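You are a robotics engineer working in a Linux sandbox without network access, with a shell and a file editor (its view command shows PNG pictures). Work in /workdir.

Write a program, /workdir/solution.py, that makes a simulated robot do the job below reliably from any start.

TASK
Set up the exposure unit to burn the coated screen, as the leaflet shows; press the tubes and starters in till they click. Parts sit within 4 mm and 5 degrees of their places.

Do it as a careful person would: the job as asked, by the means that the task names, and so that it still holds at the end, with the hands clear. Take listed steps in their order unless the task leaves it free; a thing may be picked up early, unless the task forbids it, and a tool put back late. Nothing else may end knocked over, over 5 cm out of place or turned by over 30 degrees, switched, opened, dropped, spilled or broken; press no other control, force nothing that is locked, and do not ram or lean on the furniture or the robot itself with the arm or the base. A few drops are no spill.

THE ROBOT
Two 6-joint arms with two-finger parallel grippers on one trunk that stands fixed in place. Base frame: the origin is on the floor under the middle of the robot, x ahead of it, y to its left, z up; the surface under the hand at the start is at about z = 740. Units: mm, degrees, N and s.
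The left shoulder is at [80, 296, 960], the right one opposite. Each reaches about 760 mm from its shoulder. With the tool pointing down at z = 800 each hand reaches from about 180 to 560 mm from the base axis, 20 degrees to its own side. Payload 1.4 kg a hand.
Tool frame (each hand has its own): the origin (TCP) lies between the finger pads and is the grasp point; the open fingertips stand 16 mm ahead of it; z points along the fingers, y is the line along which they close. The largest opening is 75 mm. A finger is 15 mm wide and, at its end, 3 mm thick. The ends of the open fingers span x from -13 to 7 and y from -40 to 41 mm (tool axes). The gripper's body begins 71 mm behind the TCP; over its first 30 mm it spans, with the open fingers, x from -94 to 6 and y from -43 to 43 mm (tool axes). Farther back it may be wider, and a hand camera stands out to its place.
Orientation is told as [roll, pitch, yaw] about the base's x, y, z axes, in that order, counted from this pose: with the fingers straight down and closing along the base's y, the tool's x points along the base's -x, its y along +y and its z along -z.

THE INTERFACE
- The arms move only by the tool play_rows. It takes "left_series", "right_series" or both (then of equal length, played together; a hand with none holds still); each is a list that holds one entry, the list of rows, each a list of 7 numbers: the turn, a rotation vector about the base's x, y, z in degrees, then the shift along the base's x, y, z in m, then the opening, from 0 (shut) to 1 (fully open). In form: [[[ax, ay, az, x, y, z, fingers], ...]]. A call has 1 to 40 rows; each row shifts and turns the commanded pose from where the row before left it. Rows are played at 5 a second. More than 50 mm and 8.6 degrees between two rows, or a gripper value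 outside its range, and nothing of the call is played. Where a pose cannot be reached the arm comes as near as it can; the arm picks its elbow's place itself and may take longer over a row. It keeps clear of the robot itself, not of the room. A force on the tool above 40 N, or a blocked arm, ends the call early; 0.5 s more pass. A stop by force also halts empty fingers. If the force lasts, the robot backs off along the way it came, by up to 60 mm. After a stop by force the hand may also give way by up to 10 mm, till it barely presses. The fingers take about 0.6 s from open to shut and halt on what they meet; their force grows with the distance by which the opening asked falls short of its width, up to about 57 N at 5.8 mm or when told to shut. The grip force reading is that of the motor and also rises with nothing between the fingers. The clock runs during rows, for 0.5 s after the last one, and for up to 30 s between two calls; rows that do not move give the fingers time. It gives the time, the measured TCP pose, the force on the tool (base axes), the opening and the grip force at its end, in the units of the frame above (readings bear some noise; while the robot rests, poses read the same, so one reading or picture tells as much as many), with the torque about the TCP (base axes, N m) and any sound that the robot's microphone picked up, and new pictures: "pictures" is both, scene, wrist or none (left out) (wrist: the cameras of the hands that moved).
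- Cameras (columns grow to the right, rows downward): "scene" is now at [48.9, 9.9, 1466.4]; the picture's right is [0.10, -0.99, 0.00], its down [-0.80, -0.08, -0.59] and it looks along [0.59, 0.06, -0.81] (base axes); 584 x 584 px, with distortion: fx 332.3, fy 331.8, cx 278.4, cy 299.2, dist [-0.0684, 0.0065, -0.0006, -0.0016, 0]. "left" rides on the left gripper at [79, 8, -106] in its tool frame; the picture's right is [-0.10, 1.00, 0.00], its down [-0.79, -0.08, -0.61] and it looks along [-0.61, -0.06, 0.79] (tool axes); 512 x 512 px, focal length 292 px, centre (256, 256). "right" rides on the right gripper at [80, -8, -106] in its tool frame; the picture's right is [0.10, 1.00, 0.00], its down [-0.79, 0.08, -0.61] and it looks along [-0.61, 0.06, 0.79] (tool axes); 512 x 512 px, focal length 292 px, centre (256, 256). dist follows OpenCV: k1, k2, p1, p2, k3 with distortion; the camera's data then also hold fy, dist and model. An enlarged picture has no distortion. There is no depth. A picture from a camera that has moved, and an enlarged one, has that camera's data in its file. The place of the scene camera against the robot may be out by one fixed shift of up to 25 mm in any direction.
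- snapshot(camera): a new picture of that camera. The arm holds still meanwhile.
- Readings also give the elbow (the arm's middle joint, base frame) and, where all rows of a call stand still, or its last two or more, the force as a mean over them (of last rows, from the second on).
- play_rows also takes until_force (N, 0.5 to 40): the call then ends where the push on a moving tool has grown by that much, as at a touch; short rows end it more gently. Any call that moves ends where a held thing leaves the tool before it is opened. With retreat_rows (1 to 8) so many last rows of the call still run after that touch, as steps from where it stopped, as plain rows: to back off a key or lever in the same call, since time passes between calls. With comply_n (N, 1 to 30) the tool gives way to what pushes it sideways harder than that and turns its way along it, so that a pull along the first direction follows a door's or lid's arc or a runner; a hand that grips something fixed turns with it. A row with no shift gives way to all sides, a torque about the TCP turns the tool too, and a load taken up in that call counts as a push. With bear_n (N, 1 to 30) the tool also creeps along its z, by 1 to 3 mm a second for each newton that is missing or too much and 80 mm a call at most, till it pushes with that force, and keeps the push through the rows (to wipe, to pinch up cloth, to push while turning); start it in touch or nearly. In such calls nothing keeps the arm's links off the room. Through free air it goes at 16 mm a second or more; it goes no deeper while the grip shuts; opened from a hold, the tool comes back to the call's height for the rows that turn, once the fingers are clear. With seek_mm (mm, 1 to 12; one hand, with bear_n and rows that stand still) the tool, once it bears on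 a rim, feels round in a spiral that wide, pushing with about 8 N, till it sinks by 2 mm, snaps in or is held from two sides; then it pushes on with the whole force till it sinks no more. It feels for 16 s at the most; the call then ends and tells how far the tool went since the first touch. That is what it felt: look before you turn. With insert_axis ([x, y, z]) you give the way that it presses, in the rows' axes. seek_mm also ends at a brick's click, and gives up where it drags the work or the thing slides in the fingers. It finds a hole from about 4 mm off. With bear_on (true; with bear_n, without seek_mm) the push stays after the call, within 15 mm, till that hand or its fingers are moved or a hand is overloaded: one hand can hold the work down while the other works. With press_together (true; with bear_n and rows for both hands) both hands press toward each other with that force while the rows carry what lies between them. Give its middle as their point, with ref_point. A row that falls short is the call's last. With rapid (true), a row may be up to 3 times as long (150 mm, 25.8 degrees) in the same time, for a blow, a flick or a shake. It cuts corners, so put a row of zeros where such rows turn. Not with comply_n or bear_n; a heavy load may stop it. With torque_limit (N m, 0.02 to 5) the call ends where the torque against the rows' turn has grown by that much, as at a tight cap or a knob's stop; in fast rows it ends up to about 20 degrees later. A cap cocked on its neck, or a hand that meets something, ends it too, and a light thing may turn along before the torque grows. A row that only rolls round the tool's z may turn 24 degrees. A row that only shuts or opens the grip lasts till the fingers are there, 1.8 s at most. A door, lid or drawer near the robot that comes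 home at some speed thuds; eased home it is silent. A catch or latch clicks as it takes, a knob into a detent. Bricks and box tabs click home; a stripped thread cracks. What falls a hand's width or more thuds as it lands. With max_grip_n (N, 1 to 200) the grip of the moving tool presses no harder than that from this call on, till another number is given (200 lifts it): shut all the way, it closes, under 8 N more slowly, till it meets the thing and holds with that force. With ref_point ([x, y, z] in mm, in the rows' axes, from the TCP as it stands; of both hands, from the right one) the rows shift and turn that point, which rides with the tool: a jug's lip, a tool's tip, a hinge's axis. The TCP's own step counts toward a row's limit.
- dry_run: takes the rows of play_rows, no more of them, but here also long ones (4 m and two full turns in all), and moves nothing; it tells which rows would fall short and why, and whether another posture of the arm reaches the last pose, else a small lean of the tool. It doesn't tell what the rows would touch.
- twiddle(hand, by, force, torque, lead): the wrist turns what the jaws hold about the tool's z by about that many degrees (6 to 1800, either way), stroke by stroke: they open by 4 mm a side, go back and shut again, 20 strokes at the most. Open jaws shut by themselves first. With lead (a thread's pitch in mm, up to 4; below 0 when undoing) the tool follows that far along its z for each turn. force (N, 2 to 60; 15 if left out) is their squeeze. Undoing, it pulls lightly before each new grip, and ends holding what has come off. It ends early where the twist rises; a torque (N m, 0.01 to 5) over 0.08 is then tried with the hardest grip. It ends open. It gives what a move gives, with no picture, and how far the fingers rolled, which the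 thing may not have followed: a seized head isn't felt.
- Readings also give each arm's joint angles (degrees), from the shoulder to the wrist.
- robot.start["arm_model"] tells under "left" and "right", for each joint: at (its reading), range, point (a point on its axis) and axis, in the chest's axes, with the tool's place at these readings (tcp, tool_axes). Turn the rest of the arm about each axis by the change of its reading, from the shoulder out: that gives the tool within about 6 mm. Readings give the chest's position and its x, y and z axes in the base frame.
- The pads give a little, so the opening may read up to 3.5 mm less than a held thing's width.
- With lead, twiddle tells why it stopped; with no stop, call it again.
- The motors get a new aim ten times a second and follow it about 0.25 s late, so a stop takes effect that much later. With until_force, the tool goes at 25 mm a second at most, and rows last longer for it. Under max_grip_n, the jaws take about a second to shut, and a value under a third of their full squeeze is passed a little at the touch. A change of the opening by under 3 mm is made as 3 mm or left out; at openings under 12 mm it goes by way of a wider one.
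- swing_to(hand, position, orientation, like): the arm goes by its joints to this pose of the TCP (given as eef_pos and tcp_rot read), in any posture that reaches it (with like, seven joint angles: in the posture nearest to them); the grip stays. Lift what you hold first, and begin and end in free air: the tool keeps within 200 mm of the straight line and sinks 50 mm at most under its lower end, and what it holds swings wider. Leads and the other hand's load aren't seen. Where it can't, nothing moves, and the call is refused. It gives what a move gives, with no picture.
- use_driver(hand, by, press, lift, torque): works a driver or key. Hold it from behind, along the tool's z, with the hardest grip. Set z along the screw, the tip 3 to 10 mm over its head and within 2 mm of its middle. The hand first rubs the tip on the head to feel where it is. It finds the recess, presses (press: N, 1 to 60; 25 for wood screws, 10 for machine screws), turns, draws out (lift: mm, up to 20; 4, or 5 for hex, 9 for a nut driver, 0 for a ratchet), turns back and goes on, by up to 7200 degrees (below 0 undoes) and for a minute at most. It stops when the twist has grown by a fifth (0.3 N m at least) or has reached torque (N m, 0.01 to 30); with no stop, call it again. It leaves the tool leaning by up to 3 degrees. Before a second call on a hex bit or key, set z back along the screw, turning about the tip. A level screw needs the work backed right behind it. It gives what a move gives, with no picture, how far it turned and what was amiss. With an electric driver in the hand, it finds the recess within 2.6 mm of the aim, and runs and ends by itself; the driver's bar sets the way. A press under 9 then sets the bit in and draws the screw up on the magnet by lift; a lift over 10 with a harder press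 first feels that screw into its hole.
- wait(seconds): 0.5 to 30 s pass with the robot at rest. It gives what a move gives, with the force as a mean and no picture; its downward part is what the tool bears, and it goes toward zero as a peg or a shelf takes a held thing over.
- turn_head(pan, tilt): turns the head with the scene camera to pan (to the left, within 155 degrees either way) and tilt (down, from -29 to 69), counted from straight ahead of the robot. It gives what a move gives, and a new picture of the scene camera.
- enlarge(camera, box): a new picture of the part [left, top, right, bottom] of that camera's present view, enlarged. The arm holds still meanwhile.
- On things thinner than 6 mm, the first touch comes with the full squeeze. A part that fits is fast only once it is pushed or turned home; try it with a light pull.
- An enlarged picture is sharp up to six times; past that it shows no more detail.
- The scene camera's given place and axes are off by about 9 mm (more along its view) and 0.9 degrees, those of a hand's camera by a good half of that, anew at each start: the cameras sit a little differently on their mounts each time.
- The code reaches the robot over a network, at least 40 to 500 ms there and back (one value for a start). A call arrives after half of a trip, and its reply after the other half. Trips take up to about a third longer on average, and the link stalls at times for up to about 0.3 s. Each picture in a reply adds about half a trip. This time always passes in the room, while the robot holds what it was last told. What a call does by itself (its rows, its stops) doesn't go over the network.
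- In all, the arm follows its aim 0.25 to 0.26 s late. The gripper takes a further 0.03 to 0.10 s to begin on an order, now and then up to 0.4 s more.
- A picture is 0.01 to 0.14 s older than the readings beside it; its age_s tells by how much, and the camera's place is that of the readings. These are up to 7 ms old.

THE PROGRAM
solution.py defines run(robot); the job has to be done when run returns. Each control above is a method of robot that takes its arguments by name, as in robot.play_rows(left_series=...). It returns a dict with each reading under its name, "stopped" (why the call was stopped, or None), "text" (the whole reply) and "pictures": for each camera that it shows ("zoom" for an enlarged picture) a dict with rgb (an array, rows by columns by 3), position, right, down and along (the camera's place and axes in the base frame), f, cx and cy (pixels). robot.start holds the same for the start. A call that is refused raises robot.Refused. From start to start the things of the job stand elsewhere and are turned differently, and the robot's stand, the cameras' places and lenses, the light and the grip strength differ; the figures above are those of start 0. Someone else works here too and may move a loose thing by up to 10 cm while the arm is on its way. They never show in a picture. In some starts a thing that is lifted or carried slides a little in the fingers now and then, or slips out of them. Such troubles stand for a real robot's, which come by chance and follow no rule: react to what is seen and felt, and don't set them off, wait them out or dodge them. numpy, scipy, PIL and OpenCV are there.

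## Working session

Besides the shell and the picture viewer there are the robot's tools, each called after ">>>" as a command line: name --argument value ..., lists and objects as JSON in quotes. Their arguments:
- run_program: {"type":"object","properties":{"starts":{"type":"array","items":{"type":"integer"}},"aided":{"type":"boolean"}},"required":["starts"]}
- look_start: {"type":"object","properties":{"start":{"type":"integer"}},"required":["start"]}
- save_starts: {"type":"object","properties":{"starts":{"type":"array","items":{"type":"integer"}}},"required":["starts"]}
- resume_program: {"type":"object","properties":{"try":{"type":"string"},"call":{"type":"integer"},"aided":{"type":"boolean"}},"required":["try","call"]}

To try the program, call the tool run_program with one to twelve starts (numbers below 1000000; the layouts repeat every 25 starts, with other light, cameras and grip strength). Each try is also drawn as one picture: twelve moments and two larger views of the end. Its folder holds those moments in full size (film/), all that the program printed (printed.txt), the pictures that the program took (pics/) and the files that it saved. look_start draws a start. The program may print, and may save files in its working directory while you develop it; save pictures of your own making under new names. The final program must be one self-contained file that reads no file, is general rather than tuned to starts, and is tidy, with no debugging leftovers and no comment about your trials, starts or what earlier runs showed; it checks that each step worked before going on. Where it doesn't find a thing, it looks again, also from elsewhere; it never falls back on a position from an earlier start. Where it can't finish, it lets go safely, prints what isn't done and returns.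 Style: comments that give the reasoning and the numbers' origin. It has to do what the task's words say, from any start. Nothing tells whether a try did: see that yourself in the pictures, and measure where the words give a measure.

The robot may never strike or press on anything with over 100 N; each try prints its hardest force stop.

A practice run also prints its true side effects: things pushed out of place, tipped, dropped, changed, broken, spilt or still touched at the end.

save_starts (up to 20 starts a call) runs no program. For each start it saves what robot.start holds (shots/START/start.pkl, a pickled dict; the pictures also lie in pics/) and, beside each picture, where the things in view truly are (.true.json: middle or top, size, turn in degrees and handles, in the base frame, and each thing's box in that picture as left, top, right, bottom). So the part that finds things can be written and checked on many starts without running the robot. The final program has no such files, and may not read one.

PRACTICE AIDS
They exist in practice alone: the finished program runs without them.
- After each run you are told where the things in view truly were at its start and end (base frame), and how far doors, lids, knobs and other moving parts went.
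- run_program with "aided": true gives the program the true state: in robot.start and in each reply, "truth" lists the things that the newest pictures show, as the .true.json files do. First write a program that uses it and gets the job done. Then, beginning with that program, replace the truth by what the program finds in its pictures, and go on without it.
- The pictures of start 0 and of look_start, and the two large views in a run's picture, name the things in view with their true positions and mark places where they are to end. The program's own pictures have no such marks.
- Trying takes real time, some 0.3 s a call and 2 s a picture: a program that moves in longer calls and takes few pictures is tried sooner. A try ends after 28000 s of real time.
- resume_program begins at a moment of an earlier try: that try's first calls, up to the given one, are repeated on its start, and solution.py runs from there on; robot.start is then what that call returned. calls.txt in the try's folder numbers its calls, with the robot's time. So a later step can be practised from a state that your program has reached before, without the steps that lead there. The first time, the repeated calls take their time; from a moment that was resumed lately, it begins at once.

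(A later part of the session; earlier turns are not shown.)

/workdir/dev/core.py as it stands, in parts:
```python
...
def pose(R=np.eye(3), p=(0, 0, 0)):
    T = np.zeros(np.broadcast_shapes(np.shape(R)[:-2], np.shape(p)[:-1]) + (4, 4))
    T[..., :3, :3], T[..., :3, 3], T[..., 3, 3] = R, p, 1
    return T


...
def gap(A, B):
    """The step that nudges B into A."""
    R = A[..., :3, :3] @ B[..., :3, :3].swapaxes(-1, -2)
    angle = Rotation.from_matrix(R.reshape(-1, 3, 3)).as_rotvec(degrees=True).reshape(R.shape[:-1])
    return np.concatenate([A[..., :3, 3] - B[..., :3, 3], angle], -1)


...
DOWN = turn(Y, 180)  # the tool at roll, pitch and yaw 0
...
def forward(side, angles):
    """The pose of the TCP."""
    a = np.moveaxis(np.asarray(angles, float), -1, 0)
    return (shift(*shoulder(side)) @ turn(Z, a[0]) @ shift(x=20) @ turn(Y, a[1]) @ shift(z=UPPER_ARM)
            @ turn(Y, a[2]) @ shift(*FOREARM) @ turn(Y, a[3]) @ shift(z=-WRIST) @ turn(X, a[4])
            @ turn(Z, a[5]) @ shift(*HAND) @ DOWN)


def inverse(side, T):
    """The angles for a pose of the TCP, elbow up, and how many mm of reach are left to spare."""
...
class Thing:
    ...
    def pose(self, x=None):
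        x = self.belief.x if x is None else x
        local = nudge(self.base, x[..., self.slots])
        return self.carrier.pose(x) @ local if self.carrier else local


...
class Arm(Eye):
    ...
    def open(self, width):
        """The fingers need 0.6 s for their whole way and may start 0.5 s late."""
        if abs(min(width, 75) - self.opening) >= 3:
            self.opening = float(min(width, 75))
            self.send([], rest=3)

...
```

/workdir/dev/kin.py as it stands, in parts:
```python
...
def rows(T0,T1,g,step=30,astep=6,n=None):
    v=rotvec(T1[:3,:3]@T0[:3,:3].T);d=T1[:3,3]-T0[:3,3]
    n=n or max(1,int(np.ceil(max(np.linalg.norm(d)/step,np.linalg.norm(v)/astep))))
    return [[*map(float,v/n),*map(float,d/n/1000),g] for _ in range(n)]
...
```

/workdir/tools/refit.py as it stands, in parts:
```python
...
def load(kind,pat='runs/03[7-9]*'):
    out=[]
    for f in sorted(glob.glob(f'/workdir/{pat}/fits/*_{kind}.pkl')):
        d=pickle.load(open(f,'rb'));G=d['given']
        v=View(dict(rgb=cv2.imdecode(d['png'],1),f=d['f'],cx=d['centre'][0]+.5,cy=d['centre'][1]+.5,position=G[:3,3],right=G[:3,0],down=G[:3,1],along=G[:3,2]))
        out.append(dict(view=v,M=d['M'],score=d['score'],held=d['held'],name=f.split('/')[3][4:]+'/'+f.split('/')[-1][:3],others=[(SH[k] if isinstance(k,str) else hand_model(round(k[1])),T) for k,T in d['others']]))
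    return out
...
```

View /workdir/runs/042_start61/film.png

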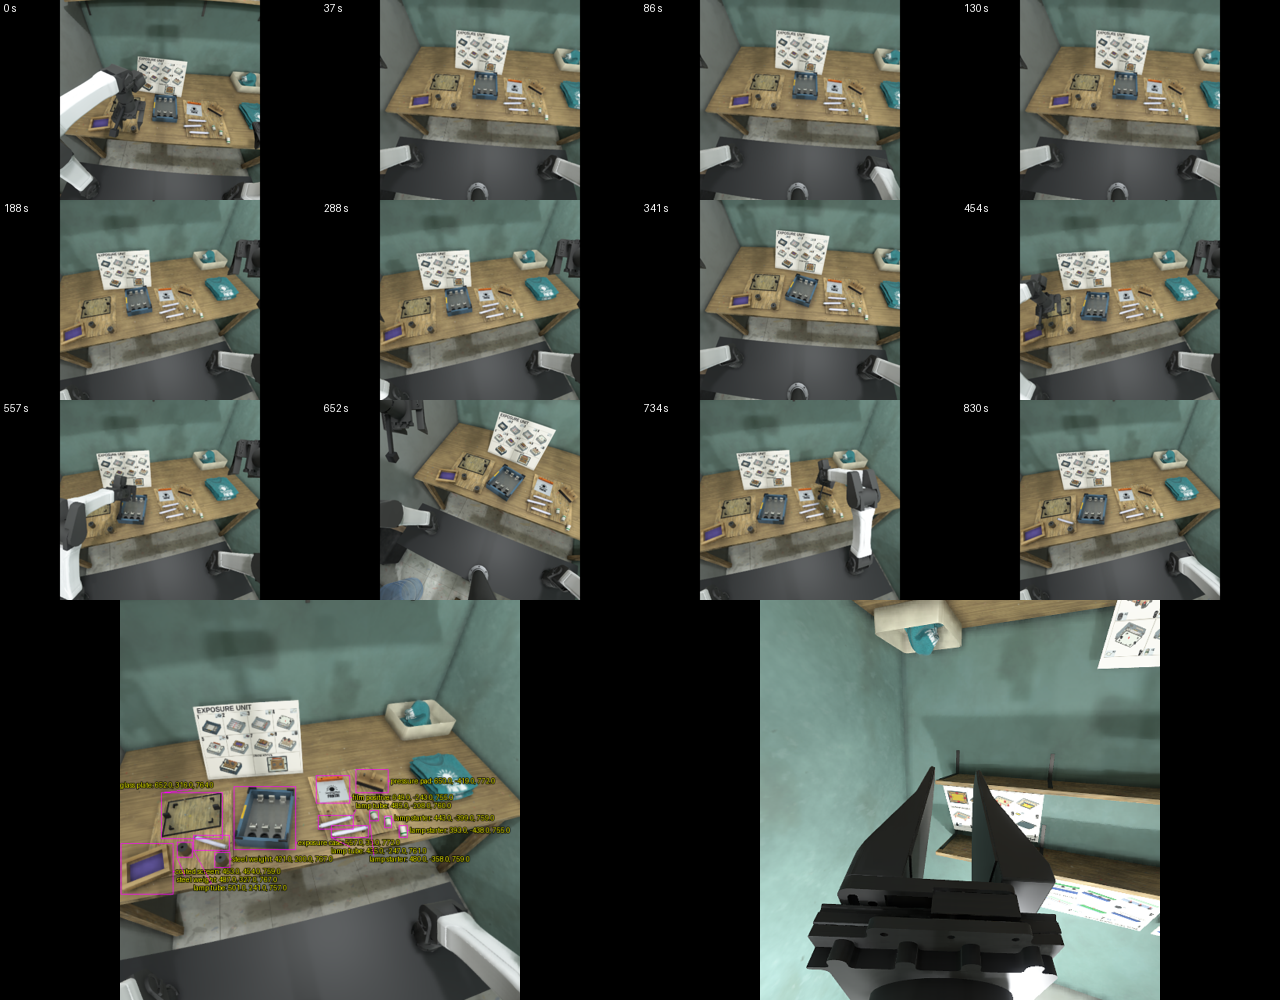

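```bash
cd /workdir && cat src/80_planning.py
```

```text
# ------------------------------------------------------------------------------------------------
# Planning: which arm takes a thing by which grip, where it is put down on the way to be gripped
# anew, and how high the hand travels.
# ------------------------------------------------------------------------------------------------

HOVER = 50  # mm between a grip or a seat and the place from which the hand looks and closes in
LIFT = 22  # mm that a thing is lifted straight up before it is carried, and held over its guides
GAPE, CROOKED_GAPE = 10, 46  # how much wider than a thing the fingers open for it
RAKE = 50  # mm that a thing beyond all grips is drawn nearer at a time
REGRIP = 4  # the cost of putting a thing down on the way; a plain, easy move costs about 2
LENS = np.array([79, 0, -106])  # where a hand's camera is on the tool
FAIR = 3  # a seat that costs more needs the arm well stretched and the hand leaning by some 30 degrees


def backed(T, distance):
    """The tool drawn back between its own axis and the vertical, in the plane of its pads."""
    x, z = T[..., :3, 0], T[..., :3, 2]
    return pose(p=distance * unit(unit(x * x[..., 2:] + z * z[..., 2:]) - z)) @ T


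def strain(arm, T):
    """The cost of poses near a joint's stop or the arm's full stretch; infinite beyond them."""
    angles, spare = arm.angles_for(T)
    margin = np.minimum(angles - LOWEST, HIGHEST - angles).min(-1)
    margin = np.minimum(margin, 75 + arm.side * angles[..., 0])  # farther across it would meet the other arm
    rear = T[..., :3, :] @ (105, 0, -119, 1)  # the corner of the hand's camera, which must keep off the robot's stand
    free = (margin > 2) & (spare > 7) & ((rear[..., 0] > 178) | (rear[..., 2] > 908))
    return np.where(free, 2 * np.exp(-margin.clip(0) / 6) + 8 * np.exp(-spare.clip(0) / 12), np.inf)


def grip_costs(arms, kind, P, bodies, seat=False, crooked=None):
    """The cost [arm, grip] of holding a thing at P, and which of its like turns gives that cost.

    Without bodies only level ground is minded, which is much quicker. `crooked` turns the grips.
    At a seat, the hand's camera should look from above, for it cannot judge distance as finely.
    """
    tools = P @ kind.alike @ (kind.grips if crooked is None else crooked @ kind.grips)[:, None]
    lean = angle_between(tools[..., :3, 2], -Z)
    g, s = np.nonzero(lean < 66)
    T = tools[g, s]
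    cost = (1 + seat) * np.array([strain(arm, T) for arm in arms]) + (lean[g, s] / 40) ** 2 + kind.costs[g] / 2
    cost += seat * (angle_between(T[:, :3, :3] @ LENS, Z) / 72) ** 12
    if kind.round and bodies and not seat:  # a wall of the case may hide so small a thing altogether
        cost += 5 * (clearance(apply(T, np.outer(np.linspace(.15, .8, 9), LENS)), 0, bodies, 1) < 0)
    ground = apply(P, kind.model.corners)[:, 2].min()
    for width in np.unique(kind.widths):
        i = np.flatnonzero(np.isfinite(cost).any(0) & (kind.widths[g] == width))
        apart, shut = hand_points(width + (GAPE if crooked is None else CROOKED_GAPE)), hand_points(width)
        free = (T[i, 2, :3] @ apart[0].T + T[i, 2, 3:] - apart[1]).min(1) - ground
        for (points, room), near in () if bodies is None else ((apart, bodies + [(kind.model, P)]), (shut, bodies)):
            clear = free > -2
            free[clear] = np.minimum(free[clear], clearance(apply(T[i[clear]], points), room, near, 4.5))
        # The soft arm can brush past something by 2 mm, but only if there is no other way.
        cost[:, i] += np.where(free > .5, 4 * np.exp(-free.clip(0, 4.5) / 2), np.where(free > -2, 20 - 2 * free, np.inf))
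    for arm, row in zip(arms, cost):
        i = np.isfinite(row)
        row[i] += .3 * (strain(arm, backed(T[i], HOVER)) + strain(arm, shift(z=LIFT + seat * kind.entry) @ T[i]))
    table = np.full((len(arms), *lean.shape), np.inf, np.float32)
    table[:, g, s] = cost
    return table.min(2), table.argmin(2)


def swivel(grip, degrees):
    """A turn of a thing about the upright line through the fingertips of a grip."""
    tips = pose(p=grip[..., :3, 3] + TIP * grip[..., :3, 2])
    return tips @ turn(Z, degrees) @ inv(tips)


def crooked_costs(arms, P, bodies, costs):
    """Better grips of the film at P, and their turns.

    Its bar often lies far off and across the arm, where the hand cannot lean along it to reach.
    But the film is so light that fingers which come down crooked swing it round as they close.
    They meet the bar up to 25 mm to either side, so near its ends one of them would slip off, and
    if they also lean far, their edges are ramps that ride over it.
    """
    twists, sheet = np.zeros(costs.shape), FILM.filling[FILM.filling[:, 2] == 0] + 5 * Z
    aside, lean = np.abs(apply(FILM.grips, [TIP * Z])[:, 0, 0]), angle_between(FILM.grips[:, :3, 2], -Z)
    for twist in (-50, -35, -20, 20, 35, 50):
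        cost = grip_costs(arms, FILM, P, bodies, crooked=swivel(FILM.grips, twist))[0] + 1 + abs(twist) / 25
        cost[:, (aside > 30) | (lean + abs(twist) > 92)] = np.inf
        for g in np.flatnonzero((cost < costs).any(0)):
            swept = apply(P @ swivel(FILM.grips[g], np.linspace(0, twist, 9)[1:]), sheet)
            cost[:, g] += 0 if clearance(swept, 0, bodies, 5).min() > 3 else np.inf
        twists[cost < costs] = twist
        costs = np.minimum(cost, costs)
    return costs, twists


class Ground:
    """A map, at 2 mm a cell, of how far each place on the table is from what lies there."""

    def __init__(self, world, thing):
        def distance(things):
            free = np.ones((500, 750), np.uint8)
            for corners in things:
                cv2.fillConvexPoly(free, cv2.convexHull(np.stack(self.cell(corners)[::-1], -1)), 0)
            return 2 * (cv2.distanceTransform(free, cv2.DIST_L2, 5) - cv2.distanceTransform(1 - free, cv2.DIST_L2, 5))

        self.edge = world.edge
        self.boards = distance(apply(board.pose(), board.model.corners) for board in world.boards)
        cradles = [apply(board.pose(), points) for board in world.boards for *_, points in board.model.solids[1:]]
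        self.free = distance([apply(T, model.corners) for model, T in world.bodies(thing, *world.boards)]
                             + cradles + [block(0, world.edge + 5, -750, 750, 0, 0)])

    @staticmethod
    def cell(points):
        return np.int32(np.clip(points[..., 0] / 2, 0, 499)), np.int32(np.clip(points[..., 1] / 2 + 375, 0, 749))

    def spots(self, kind, rests):
        """Poses in which a thing would lie level and clear of others: well on a board, or off both."""
        grid = np.stack(np.meshgrid(np.arange(240, 701, 20), np.arange(-560, 561, 20), TABLE), -1).reshape(-1, 3)
        inside = -self.boards[self.cell(grid)]
        poses = pose(p=grid + np.outer(inside > 0, 9 * Z))[:, None] @ rests
        cells = self.cell(apply(poses, kind.filling))
        level = (inside[:, None] > 35) | (self.boards[cells].min(-1) > 18)
        safe = grid[:, :1] > self.edge + 70 * kind.round  # it may roll a little
        return poses[level & safe & (self.free[cells].min(-1) > 20)]


class Leg:
    """One move of a thing. hold and approach are the tool's pose on it, after and before the fingers close."""

    def __init__(self, arm, thing, grip, hold, twist, target, last, cost):
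        self.arm, self.thing, self.grip, self.hold, self.width = arm, thing, grip, hold, thing.kind.widths[grip]
        self.approach, self.opening = swivel(hold, twist) @ hold, self.width + (CROOKED_GAPE if twist else GAPE)
        self.target, self.last, self.cost = target, last, cost
        # To put a round thing on the table its grip is known well enough, and seen end on it would be misjudged.
        self.delicate = last or not thing.kind.round
        self.origin, self.returns = None, 0  # where the thing was taken from, and the tries to put it back there
        self.unladen = None  # the arm's lag before it took the load


def settled(world, thing):
    """The pose of a thing, raised if it was measured as lying a little in the table or a board."""
    boards = [(board.model, board.pose()) for board in world.boards]
    return shift(z=-clearance(apply(thing.pose(), thing.model.corners), 0, boards, 0)) @ thing.pose()


def plan(world, thing, goal):
    """The first leg of the cheapest way to the goal, by way of up to two places on the table."""
    kind, bodies = thing.kind, world.bodies(thing)

    def weigh(P, bodies):
        return [table.ravel() for table in grip_costs(world.arms, kind, P, bodies, P is goal)]

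    places = [settled(world, thing), goal]
    costs, turns = (list(column) for column in zip(*(weigh(P, bodies) for P in places)))
    twists = np.zeros(len(costs[0]))
    if kind is FILM:
        costs[0], twists = (table.ravel() for table in crooked_costs(world.arms, places[0], bodies, costs[0].reshape(2, -1)))
    for grip in thing.tried:  # what has failed is not simply done again, nor what is within 12 mm and 30 degrees of it
        unlike = norm(gap(kind.grips, kind.grips[grip]) / np.repeat((12, 30), 3), axis=1)
        costs[0] = costs[0] + np.tile(3 * np.exp(-unlike ** 2), 2)
    route, total = [], (costs[0] + costs[1]).min()
    if total > REGRIP + 3 and np.isfinite(costs[0]).any() and np.isfinite(costs[1]).any():
        ground = Ground(world, thing)
        for rest in kind.rests:
            for P in world.random.permutation(ground.spots(kind, yawed([rest], 30)))[:240 // len(kind.rests)]:
                for column, entry in zip((places, costs, turns), (P, *weigh(P, None))):
                    column.append(entry)
        costs, checked = np.array(costs, np.float32), {0, 1}
        legs = np.array([(costs + row).min(1) for row in costs]) + REGRIP * (1 - np.eye(len(costs)))
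        while True:  # check the places on the best route against all bodies, until it has no unchecked ones
            totals = legs[0][:, None] + np.where(np.eye(len(legs)), 0, legs) + legs[1] - REGRIP
            totals[:2], totals[:, :2] = np.inf, np.inf
            stops = np.unravel_index(totals.argmin(), totals.shape)
            if totals[stops] >= total:
                break
            if checked.issuperset(stops):
                route, total = stops, totals[stops]
                break
            for k in set(stops) - checked:
                checked.add(k)
                costs[k], turns[k] = weigh(places[k], bodies)
                legs[k] = legs[:, k] = (costs + costs[k]).min(1) + REGRIP
    if not np.isfinite(total):
        return None
    stop = route[0] if len(route) else 1
    best = (costs[0] + costs[stop]).argmin()
    arm, grip = divmod(best, len(kind.grips))
    before, after = (kind.alike[turns[k][best]] for k in (0, stop))
    return Leg(world.arms[arm], thing, grip, before @ kind.grips[grip], twists[best],
               places[stop] @ after @ inv(before), stop == 1, total)


def plan_rake(world, thing):
    """An arm, the pose on a far thing from which its shut fingers can rake that nearer, and their way; or None.

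    Leaning out flat side down, they get some 50 mm farther than any grip. Their tips go down just
    behind something that stands up from the thing, to 4 mm under its top.
    """
    P, (points, room) = settled(world, thing), hand_points(0)
    arm = min(world.arms, key=lambda arm: norm(P[:3, 3] - shoulder(arm.side)))
    reach = (P[:3, 3] - shoulder(arm.side)) * (1, 1, 0)
    out, solids = unit(reach), [apply(P, corners) for *_, corners in thing.model.solids]
    tips = pose(p=np.array([(*corners[:, :2].mean(0), corners[:, 2].max() - 4) + behind * out
                            for corners in solids for behind in range(4, 61, 2)]))
    leans = turn(Z, heading(out)) @ turn(Y, (-35, -45, -55))[:, None] @ DOWN @ turn(Z, (-90, 90))
    T = (tips[:, None, None] @ leans @ shift(z=-TIP)).reshape(-1, 4, 4)
    hand, cost = apply(T, points), strain(arm, T) + (angle_between(T[:, :3, 2], -Z) / 40) ** 2
    cost[(clearance(hand, room, [(thing.model, P)]) < .5) | (clearance(hand - 5 * out, 0, [(thing.model, P)]) > 0)] = np.inf
    for way in (0, RAKE / 2, RAKE):
        cost[clearance(hand - way * out, room, world.bodies(thing)) < 2] = np.inf
    if norm(reach) < 550 or np.isinf(cost).all():  # nearer than that, it is not the distance that is amiss
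        return None
    return arm, inv(P) @ T[cost.argmin()], shift(*-RAKE * out)


def seats(C):
    """The kind and pose of each part in the finished unit, with the case at C."""
    poses = {CASE: C}
    for kind, below, local in STEPS:
        poses[kind] = poses[below] @ local
        yield kind, poses[kind]


def hardest_seat(world, C, limit=np.inf):
    """The cost of the hardest seat with the case at C; it gives up as soon as that is over the limit."""
    bodies, worst = world.bodies(world.case, *world.parts) + [(CASE.model, C)], 0
    for kind, P in seats(C):
        if worst < limit:
            worst = max(worst, grip_costs(world.arms, kind, P, bodies, True)[0].min())
        bodies.append((kind.model, P))
    return worst


def rehearse(world, C):
    """The cost of each part's way with the case at C. Round ones always find room to be gripped anew."""
    world, costs = copy.copy(world), []
    world.case, world.parts = world.case.imagined(C), [part for part in world.parts if not part.lost]
    waiting = list(world.parts)
    for kind, P in seats(C):
        for part in [part for part in waiting if part.kind is kind][:1]:
            if kind.round:
                costs.append(grip_costs(world.arms, kind, settled(world, part), world.bodies(part))[0].min())
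            else:
                costs.append(leg.cost if (leg := plan(world, part, P)) else np.inf)
            waiting.remove(part)
            world.parts[world.parts.index(part)] = part.imagined(P)
    return np.minimum(costs, 200)


def plan_drag(world):
    """A drag of the case that makes the job easier by more than it costs, or None."""
    C, ground, bodies = world.case.pose(), Ground(world, world.case), world.bodies(world.case)
    hardest, ways = hardest_seat(world, C), rehearse(world, C)
    if hardest < FAIR and (ways < 30).all():
        return None
    best, leg, first = hardest + ways.sum() / 10 - 1, None, grip_costs(world.arms, CASE, C, bodies)[0]
    for yaw in (0, -12, 12, -25, 25):  # for each turn the place with the easiest seats, at 1 for 200 mm of way
        least, choice = 20, None
        for x, y in itertools.product(range(-20, 181, 20), (0, -20, 20, -40, 40)):
            step = np.array([-x, y, 0, 0, 0, yaw])
            cells = ground.cell(apply(nudge(C, np.linspace(0, step, 8)), CASE.filling))
            room = np.minimum(ground.free[cells], ground.boards[cells]).min(1)
            if step.any() and room[1:].min() > min(room[0] - 3, 12):
                target, effort = nudge(C, step), norm(step * (1, 2, 1, 1, 1, 2)) / 200
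                cost = effort + hardest_seat(world, target, least - effort)
                if cost < least and (grips := first + grip_costs(world.arms, CASE, target, bodies)[0]).min() < 20:
                    least, choice = cost, (target, *np.unravel_index(grips.argmin(), grips.shape))
        if choice and (total := least + rehearse(world, choice[0]).sum() / 10) < best:
            target, arm, grip = choice
            best, leg = total, Leg(world.arms[arm], world.case, grip, CASE.grips[grip], 0, target, True, least)
    return leg


def travel(world, arm, angles):
    """Move an arm by its joints, raised on the way as far as is needed to keep 20 mm off everything."""
    points, room = hand_points(round(arm.opening if arm.held is None else arm.width))
    if arm.held is not None:
        load = apply(inv(arm.pose()) @ arm.held.pose(), arm.held.kind.filling)
        points, room = np.r_[points, load], np.r_[room, .02 * norm(load, axis=1)]
    bodies, paths = world.bodies(arm.held), []
    for rise in (0, 4, 8, 13, 20, 30, 45):  # degrees of the upper arm, some 8 mm each; the wrist keeps the hand's pitch
        lift = np.array([0, -rise, 0, rise, 0, 0])
        corners = np.array([arm.angles, *np.clip([arm.angles + lift, angles + lift], LOWEST + 2, HIGHEST - 2), angles])
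        path = np.vstack([np.linspace(a, b, int((np.abs(b - a) / (3, 3, 3, 5, 5, 7)).max()) + 2)[1:]
                          for a, b in zip(corners, corners[1:]) if (a != b).any()] + [angles])
        free = clearance(apply(arm.pose(angles=np.r_[[arm.angles], path]), points), room, bodies)
        paths.append((min(free[1:].min() - min(free[0], free[-1]) + 1, 0), -rise, path))
        if paths[-1][0] == 0:
            break
    arm.follow(max(paths, key=lambda entry: entry[:2])[2])


def outlooks(world, arms, point, distance):
    """Arms and tool poses that have a point that far ahead: the easiest, and the easiest from another side."""
    T = (shift(*point) @ turn(Z, np.arange(0, 360, 20))[:, None] @ turn(Y, np.arange(-60, 61, 15)) @ DOWN
         @ shift(z=-distance)).reshape(-1, 4, 4)
    points, room = hand_points(75)
    cost = np.array([strain(arm, T) for arm in arms]) + (angle_between(T[:, :3, 2], -Z) / 40) ** 2
    cost[:, clearance(apply(T, points), room, world.bodies(), 40) < 30] = np.inf
    found = []
    while len(found) < 2 and np.isfinite(cost).any():
        arm, k = np.unravel_index(cost.argmin(), cost.shape)
        found.append((arms[arm], T[k]))
        cost[:, angle_between(T[:, :3, 1], T[k, :3, 1]) < 70] += 5
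    return found
```

```bash
cd /workdir && cat src/00_head.py src/10_geometry.py; awk '{printf "%s:%s:%s ", $1,$2,substr($4,1,4)} END{print ""}' runs/042_start61/calls.txt | cut -c1-7000
```

```text
"""Sets up the exposure unit: three tubes, three starters, glass, film, screen, pad and two weights.

Everything is found by laying the edges of solid models on the cameras' pictures. The same fits
keep correcting the arms' and cameras' errors, so that the hands can close in to about a millimetre.
Each part is gripped, looked at in the hand, lowered into its guides and checked: tubes and starters
by their click, all others by a look. After any trouble the hand is emptied, what is missing is
searched for again, and the step is tried anew.
"""
import contextlib
import copy
import functools
import itertools

import cv2
import numpy as np
from numpy.lib.stride_tricks import sliding_window_view
from scipy.linalg import block_diag
from scipy.spatial import ConvexHull
from scipy.spatial.transform import Rotation

# ------------------------------------------------------------------------------------------------
# Geometry. Poses are 4 x 4 matrices (or stacks of them); units are mm and degrees.
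# ------------------------------------------------------------------------------------------------

X, Y, Z = np.eye(3)
LEVEL_STEP = np.array([1, 1, 0, 0, 0, 1])  # the part of a step that keeps a thing on the table
inv = np.linalg.inv
norm = np.linalg.norm


def unit(v):
    return v / norm(v, axis=-1, keepdims=True)


def rot(vector):
    """The rotation matrix of a rotation vector."""
    flat = Rotation.from_rotvec(np.radians(vector).reshape(-1, 3))
    return flat.as_matrix().reshape(np.shape(vector)[:-1] + (3, 3))


def pose(R=np.eye(3), p=(0, 0, 0)):
    T = np.zeros(np.broadcast_shapes(np.shape(R)[:-2], np.shape(p)[:-1]) + (4, 4))
    T[..., :3, :3], T[..., :3, 3], T[..., 3, 3] = R, p, 1
    return T


def shift(x=0, y=0, z=0):
    return pose(p=(x, y, z))


def turn(axis, degrees):
    return pose(rot(np.multiply.outer(degrees, axis)))


def apply(T, points):
    return np.asarray(points, float) @ T[..., :3, :3].swapaxes(-1, -2) + T[..., None, :3, 3]


def nudge(T, step):
    """T shifted by step[:3] and turned about its own origin by step[3:], both in the outer axes."""
    return pose(rot(step[..., 3:]) @ T[..., :3, :3], T[..., :3, 3] + step[..., :3])


def gap(A, B):
    """The step that nudges B into A."""
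    R = A[..., :3, :3] @ B[..., :3, :3].swapaxes(-1, -2)
    angle = Rotation.from_matrix(R.reshape(-1, 3, 3)).as_rotvec(degrees=True).reshape(R.shape[:-1])
    return np.concatenate([A[..., :3, 3] - B[..., :3, 3], angle], -1)


def stride(step):
    """The length of a step as the robot limits its rows, to which 8.6 degrees are as much as 50 mm."""
    return max(norm(step[:3]), norm(step[3:]) * 50 / 8.6)


def heading(v):
    return np.degrees(np.arctan2(v[..., 1], v[..., 0]))


def angle_between(a, b):
    return np.degrees(np.arccos(np.clip((unit(a) * unit(b)).sum(-1), -1, 1)))


def spread(*sigma):
    """A covariance matrix from standard deviations."""
    return np.diag(np.square(np.hstack(sigma), dtype=float))


def turned(cov, R):
    """The covariance of a step, told in other axes."""
    both = np.kron(np.eye(2), R)
    return both @ cov @ both.T


# ------------------------------------------------------------------------------------------------
# The arms' kinematics, with the lengths and ranges of the robot's arm model. The six angles are
# the turn of the shoulder, the pitch of upper arm, forearm and wrist, the hand's sideways lean
# and its roll; side is 1 for the left arm and -1 for the right.
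# ------------------------------------------------------------------------------------------------

DOWN = turn(Y, 180)  # the tool at roll, pitch and yaw 0
UPPER_ARM, FOREARM, WRIST, HAND = 264., np.array([245., 0, 60]), 74., np.array([-44., 0, -166.3])
# The elbow is straight at -76 degrees. Near there it may flip, and friction reads as a huge force.
LOWEST, HIGHEST = np.array([[-148, -88, -63, -178, -88, -118], [148, 118, 75, -2, 88, 118]])


def shoulder(side):
    return np.array([60., 300 * side, 960])


def forward(side, angles):
    """The pose of the TCP."""
    a = np.moveaxis(np.asarray(angles, float), -1, 0)
    return (shift(*shoulder(side)) @ turn(Z, a[0]) @ shift(x=20) @ turn(Y, a[1]) @ shift(z=UPPER_ARM)
            @ turn(Y, a[2]) @ shift(*FOREARM) @ turn(Y, a[3]) @ shift(z=-WRIST) @ turn(X, a[4])
            @ turn(Z, a[5]) @ shift(*HAND) @ DOWN)


def inverse(side, T):
    """The angles for a pose of the TCP, elbow up, and how many mm of reach are left to spare."""
    R = T[..., :3, :3] @ DOWN[:3, :3]
    w = T[..., :3, 3] - R @ HAND - shoulder(side)
    yaw = np.arctan2(w[..., 1], w[..., 0])
    c, s = np.cos(yaw)[..., None], np.sin(yaw)[..., None]
    out, across = c * R[..., 0, :] + s * R[..., 1, :], c * R[..., 1, :] - s * R[..., 0, :]
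    pitch = np.arctan2(out[..., 2], R[..., 2, 2])
    lean, roll = -np.arcsin(np.clip(across[..., 2], -1, 1)), np.arctan2(across[..., 0], across[..., 1])
    x = np.hypot(w[..., 0], w[..., 1]) - 20 + WRIST * np.sin(pitch)
    z = w[..., 2] + WRIST * np.cos(pitch)
    a, b, d = UPPER_ARM, norm(FOREARM), np.hypot(x, z)
    upper = np.arctan2(x, z) - np.arccos(np.clip((a * a + d * d - b * b) / (2 * a * d), -1, 1))
    elbow = np.arccos(np.clip((d * d - a * a - b * b) / (2 * a * b), -1, 1)) - np.arctan2(FOREARM[0], FOREARM[2])
    return np.degrees(np.stack([yaw, upper, elbow, pitch - upper - elbow, lean, roll], -1)), a + b - d
1:0.2:enla 2:0.6:enla 3:5.0:play 4:8.2:play 5:9.5:turn 6:9.8:enla 7:10.2:enla 8:10.5:enla 9:10.8:enla 10:11.2:enla 11:11.5:enla 12:11.8:enla 13:12.1:enla 14:19.7:enla 15:24.0:enla 16:25.6:enla 17:27.0:enla 18:28.3:enla 19:29.8:enla 20:31.3:enla 21:31.7:enla 22:36.2:enla 23:36.6:enla 24:41.5:play 25:41.7:enla 26:50.3:play 27:50.5:enla 28:57.8:play 29:64.9:play 30:65.1:enla 31:74.2:play 32:76.3:play 33:76.5:enla 34:85.7:play 35:90.4:play 36:94.9:play 37:95.2:enla 38:97.5:play 39:97.7:enla 40:101.6:play 41:101.8:snap 42:107.4:play 43:107.6:enla 44:114.5:play 45:120.8:play 46:121.0:enla 47:124.3:play 48:124.5:enla 49:129.8:play 50:131.3:turn 51:131.6:enla 52:131.9:enla 53:132.3:enla 54:132.6:enla 55:132.9:enla 56:133.3:enla 57:133.6:enla 58:133.9:enla 59:135.2:enla 60:136.8:enla 61:137.2:enla 62:137.6:enla 63:142.6:turn 64:142.9:enla 65:143.3:enla 66:143.6:enla 67:143.9:enla 68:144.3:enla 69:144.6:enla 70:144.9:enla 71:145.2:enla 72:147.7:enla 73:155.3:play 74:155.6:snap 75:160.7:play 76:166.8:play 77:167.0:snap 78:167.6:enla 79:168.0:enla 80:168.6:enla 81:169.1:enla 82:169.5:enla 83:176.3:play 84:181.0:play 85:181.2:snap 86:182.4:enla 87:187.9:play 88:193.6:play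 89:193.8:snap 90:194.6:enla 91:195.0:enla 92:195.4:enla 93:195.8:enla 94:196.2:enla 95:197.3:enla 96:197.8:enla 97:199.3:enla 98:204.7:play 99:204.9:enla 100:213.8:play 101:217.8:play 102:222.9:play 103:223.1:snap 104:223.8:enla 105:224.9:enla 106:225.5:enla 107:226.2:enla 108:231.5:play 109:237.4:play 110:237.7:snap 111:245.1:play 112:249.2:play 113:249.4:snap 114:254.1:play 115:254.3:snap 116:259.1:play 117:259.3:snap 118:261.2:enla 119:264.3:play 120:264.5:snap 121:288.1:play 122:292.1:play 123:292.3:enla 124:293.9:play 125:294.2:enla 126:295.7:play 127:296.6:play 128:297.6:play 129:299.7:play 130:300.6:play 131:301.7:play 132:303.0:play 133:304.2:play 134:305.3:play 135:306.4:play 136:307.5:play 137:308.6:play 138:309.9:play 139:311.0:play 140:312.1:play 141:313.2:play 142:314.4:play 143:315.5:play 144:316.6:play 145:317.8:play 146:318.9:play 147:319.9:play 148:320.8:play 149:321.7:play 150:322.6:play 151:323.5:play 152:326.0:play 153:327.8:play 154:328.9:play 155:330.0:play 156:331.7:play 157:334.1:play 158:334.3:snap 159:339.9:play 160:341.4:turn 161:341.7:enla 162:342.0:enla 163:342.3:enla 164:342.7:enla 165:343.0:enla 166:343.3:enla 167:343.7:enla 168:344.0:enla 169:346.2:enla 170:351.2:turn 171:351.6:enla 172:351.9:enla 173:352.2:enla 174:352.6:enla 175:352.9:enla 176:353.2:enla 177:353.5:enla 178:353.8:enla 179:356.2:enla 180:356.6:enla 181:361.6:turn 182:361.9:enla 183:362.3:enla 184:362.6:enla 185:362.9:enla 186:363.2:enla 187:363.6:enla 188:363.9:enla 189:364.2:enla 190:374.2:play 191:374.4:snap 192:383.2:play 193:383.4:enla 194:392.0:play 195:392.2:snap 196:398.1:play 197:403.8:play 198:404.0:snap 199:405.3:enla 200:412.1:play 201:417.3:play 202:417.5:snap 203:418.3:enla 204:418.8:enla 205:419.5:enla 206:424.9:play 207:431.0:play 208:431.2:snap 209:438.0:play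 210:442.1:play 211:442.3:snap 212:446.5:play 213:446.7:snap 214:447.7:enla 215:452.0:play 216:452.2:snap 217:453.8:enla 218:456.8:play 219:457.0:snap 220:472.4:play 221:476.1:play 222:476.3:enla 223:477.9:play 224:478.1:enla 225:479.6:play 226:480.5:play 227:481.5:play 228:483.8:play 229:484.8:play 230:485.9:play 231:487.2:play 232:488.4:play 233:489.3:play 234:490.2:play 235:491.1:play 236:492.6:play 237:494.2:play 238:495.3:play 239:496.4:play 240:498.1:play 241:503.7:play 242:503.9:snap 243:508.8:play 244:510.2:turn 245:510.5:enla 246:510.9:enla 247:511.2:enla 248:511.5:enla 249:511.8:enla 250:512.2:enla 251:512.5:enla 252:512.8:enla 253:514.7:enla 254:519.0:turn 255:519.4:enla 256:519.7:enla 257:520.0:enla 258:520.3:enla 259:520.7:enla 260:521.0:enla 261:521.3:enla 262:521.7:enla 263:527.7:turn 264:528.0:enla 265:528.4:enla 266:528.7:enla 267:529.0:enla 268:529.3:enla 269:529.6:enla 270:530.0:enla 271:530.3:enla 272:532.2:enla 273:532.6:enla 274:539.7:play 275:539.9:snap 276:549.1:play 277:549.3:enla 278:557.1:play 279:557.3:snap 280:563.4:play 281:569.1:play 282:569.3:snap 283:570.0:enla 284:570.9:enla 285:572.2:enla 286:580.2:play 287:585.3:play 288:585.5:snap 289:586.5:enla 290:587.0:enla 291:587.7:enla 292:593.0:play 293:598.9:play 294:599.1:snap 295:607.1:play 296:611.2:play 297:611.4:snap 298:615.8:play 299:616.0:snap 300:617.0:enla 301:621.3:play 302:621.5:snap 303:623.3:enla 304:626.2:play 305:626.4:snap 306:641.8:play 307:643.2:turn 308:643.5:enla 309:643.8:enla 310:644.1:enla 311:644.5:enla 312:644.8:enla 313:645.1:enla 314:645.5:enla 315:645.8:enla 316:652.2:turn 317:652.5:enla 318:652.9:enla 319:653.2:enla 320:653.5:enla 321:653.8:enla 322:654.2:enla 323:654.5:enla 324:654.8:enla 325:656.8:enla 326:661.3:turn 327:661.7:enla 328:662.0:enla 329:662.3:enla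 330:662.6:enla 331:663.0:enla 332:663.4:enla 333:663.7:enla 334:664.0:enla 335:665.9:enla 336:672.8:play 337:673.0:snap 338:682.2:play 339:682.4:enla 340:690.2:play 341:690.4:snap 342:696.5:play 343:702.9:play 344:703.1:snap 345:704.3:enla 346:704.7:enla 347:706.1:enla 348:714.0:play 349:719.1:play 350:719.4:snap 351:720.3:enla 352:725.9:play 353:731.9:play 354:732.1:snap 355:734.0:enla 356:734.5:enla 357:740.6:play 358:744.7:play 359:744.9:snap 360:749.1:play 361:749.3:snap 362:749.9:enla 363:750.2:enla 364:751.0:enla 365:751.4:enla 366:751.8:enla 367:756.2:play 368:756.4:snap 369:758.1:enla 370:761.0:play 371:761.3:snap 372:764.9:play 373:768.6:play 374:777.4:play 375:778.7:play 376:778.9:enla 377:780.2:play 378:780.5:enla 379:781.6:play 380:782.6:play 381:783.5:play 382:785.8:play 383:786.9:play 384:787.9:play 385:794.6:play 386:795.5:play 387:796.5:play 388:797.7:play 389:798.6:play 390:799.7:play 391:801.2:play 392:802.2:play 393:803.3:play 394:803.5:enla 395:812.6:play 396:815.7:play 397:816.9:play 398:817.9:play 399:818.8:play 400:819.7:play 401:820.6:play 402:821.6:play 403:822.5:play 404:823.5:play 405:824.4:play 406:825.3:play 407:826.2:play 408:827.2:play 409:828.1:play 410:829.0:play 411:830.0:play 
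```

```bash
cd /workdir && cat dev/full.py dev/res.py && cat > solution.py <<'EOF'
def run(robot):
    print(robot.start['text'])
    r = robot.play_rows(right_series=[[[0, 0, 0, 0, 0, 0, .3]]], pictures='both')
    print(r['text'])
EOF
```

```text
import sys
sys.path.insert(0,'/workdir/dev')
from hooks import *
def run(robot):
    core.run(Counted(robot))
import sys;sys.path.insert(0,'/workdir/dev')
import hooks,core
from hooks import *
Thing.tried=[]
def run(robot):
    robot=Counted(robot);job=restore(robot,'/workdir/runs/038_start36/ck_503.pkl');w=job.world
    for t in w.parts: t.tried=[]
    film=[t for t in w.parts if t.kind is FILM][0];P0=film.pose();glass=job.seated[-1]
    for i in range(5):
        leg=plan(w,film,glass.pose()@STEPS[7][2])
        if not leg: print('no plan');break
        T=film.pose()@leg.approach
        print(i,film.pose()[:3,3].round(),round(heading(film.pose()[:3,0])),apply(leg.hold,[TIP*Z]).round(),gap(leg.approach,leg.hold)[5].round(),'lean %.0f sp %.0f'%(angle_between(T[:3,2],-Z),leg.arm.angles_for(T)[1]),end=' ')
        try:
            if not job.grip(leg): print('moved');continue
            print('w',leg.arm.width)
            job.lift();job.leg.target=film.pose()
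            # put it back as it lay, by swinging the hand the other way
            leg.target=shift(z=-32)@film.pose();leg.target[2,3]=749
            job.lower(None);w.look(leg.arm,film)
            print('   after',film.pose()[:3,3].round(),round(heading(film.pose()[:3,0])))
            break
        except Trouble as t:
            print(t);job.empty_hand();job.inspect(film);film.tried.append(leg.grip)
    job.attempt(job.rest)
```

>>> resume_program --try "042_start61" --call 396

```text
start 61: the program ran to its end; ended at 817 s after 1 calls; force stops 0; side effects: none; picture: runs/043_start61/film.png
truly, at the start (base frame, mm): exposure case middle [627.0, -7.0, 772.0], turned -180.0 degrees; glass plate middle [652.0, 316.0, 764.0], turned -90.0 degrees; film positive middle [650.0, -243.0, 755.0], turned -96.0 degrees; coated screen middle [453.0, 454.0, 759.0], turned -76.0 degrees; pressure pad middle [651.0, -419.0, 772.0], turned -127.0 degrees; steel weight middle [487.0, 327.0, 767.0], turned -177.0 degrees; steel weight middle [421.0, 200.0, 767.0], turned -97.0 degrees; lamp tube middle [436.0, -247.0, 761.0], turned -90.0 degrees; lamp starter middle [443.0, -399.0, 759.0], turned 75.0 degrees; lamp tube middle [485.0, -208.0, 760.0], turned -83.0 degrees; lamp starter middle [393.0, -438.0, 755.0], turned 168.0 degrees; lamp tube middle [532.0, -246.0, 761.0], turned -90.0 degrees; lamp starter middle [480.0, -358.0, 759.0], turned 90.0 degrees; lamp board middle [577.0, -311.0, 750.0], turned -90.0 degrees; glass board middle [577.0, 317.0, 744.0], turned -90.0 degrees
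truly, at the end (base frame, mm): exposure case middle [557.0, 33.0, 772.0], turned 163.0 degrees; glass plate middle [652.0, 316.0, 764.0], turned -90.0 degrees; film positive middle [649.0, -243.0, 755.0], turned -96.0 degrees; coated screen middle [453.0, 454.0, 759.0], turned -76.0 degrees; pressure pad middle [650.0, -419.0, 772.0], turned -127.0 degrees; steel weight middle [487.0, 327.0, 767.0], turned -177.0 degrees; steel weight middle [421.0, 200.0, 767.0], turned -97.0 degrees; lamp tube middle [435.0, -247.0, 761.0], turned -90.0 degrees; lamp starter middle [443.0, -399.0, 759.0], turned 75.0 degrees; lamp tube middle [485.0, -208.0, 760.0], turned -83.0 degrees; lamp starter middle [393.0, -438.0, 755.0], turned 164.0 degrees; lamp tube middle [501.0, 241.0, 757.0], turned -120.0 degrees; lamp starter middle [480.0, -358.0, 759.0], turned 90.0 degrees
t: 815.7
left_eef_pos: [302.2, 387.5, 1205.3]
left_tcp_rot: [-0.3, -44.8, 20.3]
left_force: [0.2, 0.0, 0.7]
left_ft_torque: [0.0, 0.01, -0.01]
left_width: 75.0
left_grasp_force: 0.1
left_joint angles: [-20.0, -14.4, 0.0, 68.9, 80.6, 89.9, 0.2]
left_elbow: [17.0, 284.1, 1216.0]
right_eef_pos: [177.2, -341.4, 1259.8]
right_tcp_rot: [1.2, -64.1, -21.4]
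right_force: [-0.4, -1.2, -4.0]
right_ft_torque: [0.03, 0.0, -0.09]
right_width: 25.4
right_grasp_force: 0.0
right_joint angles: [-29.8, -39.5, 0.0, 70.5, 85.1, 81.3, -3.7]
right_elbow: [-68.0, -225.9, 1164.0]
right hand out of reach, approached as far as the arm can: row 12 (row 12: joint 4 at its end (1 is at the shoulder); short by 5.0 mm and 1.0 degrees)
right joints allow a turn about the tool's z of: [0.0, 0.0]
chest position: [-0.0, -0.1, 960.1]
chest axes: [[1.0, 0.0, 0.0], [0.0, 1.0, 0.0], [0.0, 0.0, 1.0]]
head pan, tilt: [-13.1, 52.1]
t: 817.1
left_eef_pos: [302.2, 387.5, 1205.3]
left_tcp_rot: [-0.3, -44.8, 20.3]
left_force: [-0.6, -0.6, 0.1]
left_mean force: [0.21, -0.31, -0.06]
left_ft_torque: [-0.02, -0.01, 0.05]
left_width: 75.0
left_grasp_force: 0.0
left_joint angles: [-20.0, -14.4, 0.0, 68.9, 80.6, 89.9, 0.2]
left_elbow: [17.0, 284.1, 1216.0]
right_eef_pos: [179.0, -341.7, 1260.8]
right_tcp_rot: [0.7, -64.3, -20.7]
right_force: [-0.3, 0.2, -1.9]
right_mean force: [0.05, 0.27, -1.2]
right_ft_torque: [0.01, 0.04, 0.01]
right_width: 22.6
right_grasp_force: 0.0
right_joint angles: [-30.9, -39.2, 0.0, 70.5, 84.9, 80.0, -4.5]
right_elbow: [-66.0, -225.0, 1163.9]
right joints allow a turn about the tool's z of: [0.0, 0.0]
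chest position: [-0.0, -0.1, 960.1]
chest axes: [[1.0, 0.0, 0.0], [0.0, 1.0, 0.0], [0.0, 0.0, 1.0]]
head pan, tilt: [-13.1, 52.1]
```

```bash
cd /workdir && python - <<'EOF'
import pickle,glob
f=sorted(glob.glob('shots/*/start.pkl'))[0]
s=pickle.load(open(f,'rb'))
for k in ('left','right'):
    print(k, s['arm_model'][k])
EOF
cat > solution.py <<'EOF'
import sys;sys.path.insert(0,'/workdir/dev')
from core import *
def show(r):
    print([l for l in r['text'].split('\n') if l.startswith(('right_eef','right_tcp','right_joint','right hand','right joints','t:'))], r['stopped'])
def run(robot):
    def read(reply):
        R = Rotation.from_euler('xyz', reply['right_tcp_rot'], degrees=True).as_matrix()
        return pose(R @ DOWN[:3, :3], reply['right_eef_pos'])
    r=robot.start
    park=np.array([-20.,-15,-20,-10,0,0])
    for i in range(3):
        T=read(r);a=inverse(-1,T)[0];print(a.round(1))
        path=np.linspace(a,park,10)[1:];rows=[];c=T
        for p in forward(-1,path):
            s=gap(p,c);c=p;rows.append(np.r_[s[3:],s[:3]/1000,.3].tolist())
        print(np.round(rows[0],3))
        try: print(robot.dry_run(right_series=[rows])['text'])
        except Exception as e: print(e)
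        r=robot.play_rows(right_series=[rows]);show(r)
    T=forward(-1,park)
    r=robot.swing_to(hand='right',position=T[:3,3].tolist(),orientation=Rotation.from_matrix(T[:3,:3]@DOWN[:3,:3].T).as_euler('xyz',degrees=True).tolist())
    show(r)
EOF
```

```text
left {'at': [12.68, 8.84, 0.0, 96.42, 75.71, 90.28, 12.71], 'range': [[-148.0, 173.0], [-88.0, 118.0], [0.0, 0.0], [2.0, 175.0], [-88.0, 88.0], [2.0, 178.0], [-118.0, 118.0]], 'point': [[60.0, 300.0, -40.9], [79.5, 295.6, 0.0], [79.5, 295.6, 0.0], [119.1, 286.7, 260.9], [365.1, 231.3, 254.3], [402.4, 223.0, 179.6], [363.3, 231.9, 145.0]], 'axis': [[0.0, 0.0, -1.0], [0.2195, 0.9756, 0.0], [0.0, 0.0, 0.0], [0.2195, 0.9756, 0.0], [0.2195, 0.9756, 0.0], [0.9755, -0.2195, -0.0169], [0.0154, -0.0085, 0.9998]], 'slides': [False, False, False, False, False, False, False], 'tcp': [317.3, 233.0, 14.7], 'tool_axes': [[-0.9999, -0.0005, 0.0154], [-0.0004, 1.0, 0.0085], [-0.0154, 0.0085, -0.9998]]}
right {'at': [-24.7, 5.45, 0.0, 100.95, 73.49, 90.9, -24.72], 'range': [[-148.0, 173.0], [-88.0, 118.0], [0.0, 0.0], [2.0, 175.0], [-88.0, 88.0], [2.0, 178.0], [-118.0, 118.0]], 'point': [[60.0, -300.0, -40.9], [78.2, -308.3, 0.0], [78.2, -308.3, 0.0], [100.9, -318.8, 262.8], [329.9, -424.1, 251.2], [365.9, -440.7, 177.3], [329.8, -424.7, 141.9]], 'axis': [[0.0, 0.0, 1.0], [0.4179, 0.9085, 0.0], [0.0, 0.0, 0.0], [0.4179, 0.9085, 0.0], [0.4179, 0.9085, 0.0], [-0.9085, 0.4179, -0.0021], [-0.0047, -0.0152, -0.9999]], 'slides': [False, False, False, False, False, False, False], 'tcp': [285.2, -426.7, 11.1], 'tool_axes': [[-1.0, -0.0003, 0.0047], [-0.0004, 0.9999, -0.0152], [-0.0047, -0.0152, -0.9999]]}
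```

>>> resume_program --try "042_start61" --call 396

```text
start 61: the program crashed; ended at 816 s after 2 calls; force stops 0; side effects: none; picture: runs/044_start61/film.png
truly, at the start (base frame, mm): exposure case middle [627.0, -7.0, 772.0], turned -180.0 degrees; glass plate middle [652.0, 316.0, 764.0], turned -90.0 degrees; film positive middle [650.0, -243.0, 755.0], turned -96.0 degrees; coated screen middle [453.0, 454.0, 759.0], turned -76.0 degrees; pressure pad middle [651.0, -419.0, 772.0], turned -127.0 degrees; steel weight middle [487.0, 327.0, 767.0], turned -177.0 degrees; steel weight middle [421.0, 200.0, 767.0], turned -97.0 degrees; lamp tube middle [436.0, -247.0, 761.0], turned -90.0 degrees; lamp starter middle [443.0, -399.0, 759.0], turned 75.0 degrees; lamp tube middle [485.0, -208.0, 760.0], turned -83.0 degrees; lamp starter middle [393.0, -438.0, 755.0], turned 168.0 degrees; lamp tube middle [532.0, -246.0, 761.0], turned -90.0 degrees; lamp starter middle [480.0, -358.0, 759.0], turned 90.0 degrees; lamp board middle [577.0, -311.0, 750.0], turned -90.0 degrees; glass board middle [577.0, 317.0, 744.0], turned -90.0 degrees
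truly, at the end (base frame, mm): exposure case middle [557.0, 33.0, 772.0], turned 163.0 degrees; glass plate middle [652.0, 316.0, 764.0], turned -90.0 degrees; film positive middle [649.0, -243.0, 755.0], turned -96.0 degrees; coated screen middle [453.0, 454.0, 759.0], turned -76.0 degrees; pressure pad middle [650.0, -419.0, 772.0], turned -127.0 degrees; steel weight middle [487.0, 327.0, 767.0], turned -177.0 degrees; steel weight middle [421.0, 200.0, 767.0], turned -97.0 degrees; lamp tube middle [435.0, -247.0, 761.0], turned -90.0 degrees; lamp starter middle [443.0, -399.0, 759.0], turned 75.0 degrees; lamp tube middle [485.0, -208.0, 760.0], turned -83.0 degrees; lamp starter middle [393.0, -438.0, 755.0], turned 164.0 degrees; lamp tube middle [501.0, 241.0, 757.0], turned -120.0 degrees; lamp starter middle [480.0, -358.0, 759.0], turned 90.0 degrees
[ 151.7  -22.4  -16.5  102.7   -7.4 -177. ]
[-7.529 17.985 -9.179 -0.057 -0.021 -0.036  0.3  ]
right hand would fall short: row 1, 2, 3, 4, 5, 6, 7, 8, 9 (row 1: joint 4 at its end (1 is at the shoulder); short by 54.0 mm and 16.0 degrees; another posture of the arm reaches the last pose)
Traceback (most recent call last):
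  File "solution.py", line 19, in run
    r=robot.play_rows(right_series=[rows]);show(r)
Refused: row 1 steps farther than a row can; nothing moved
```

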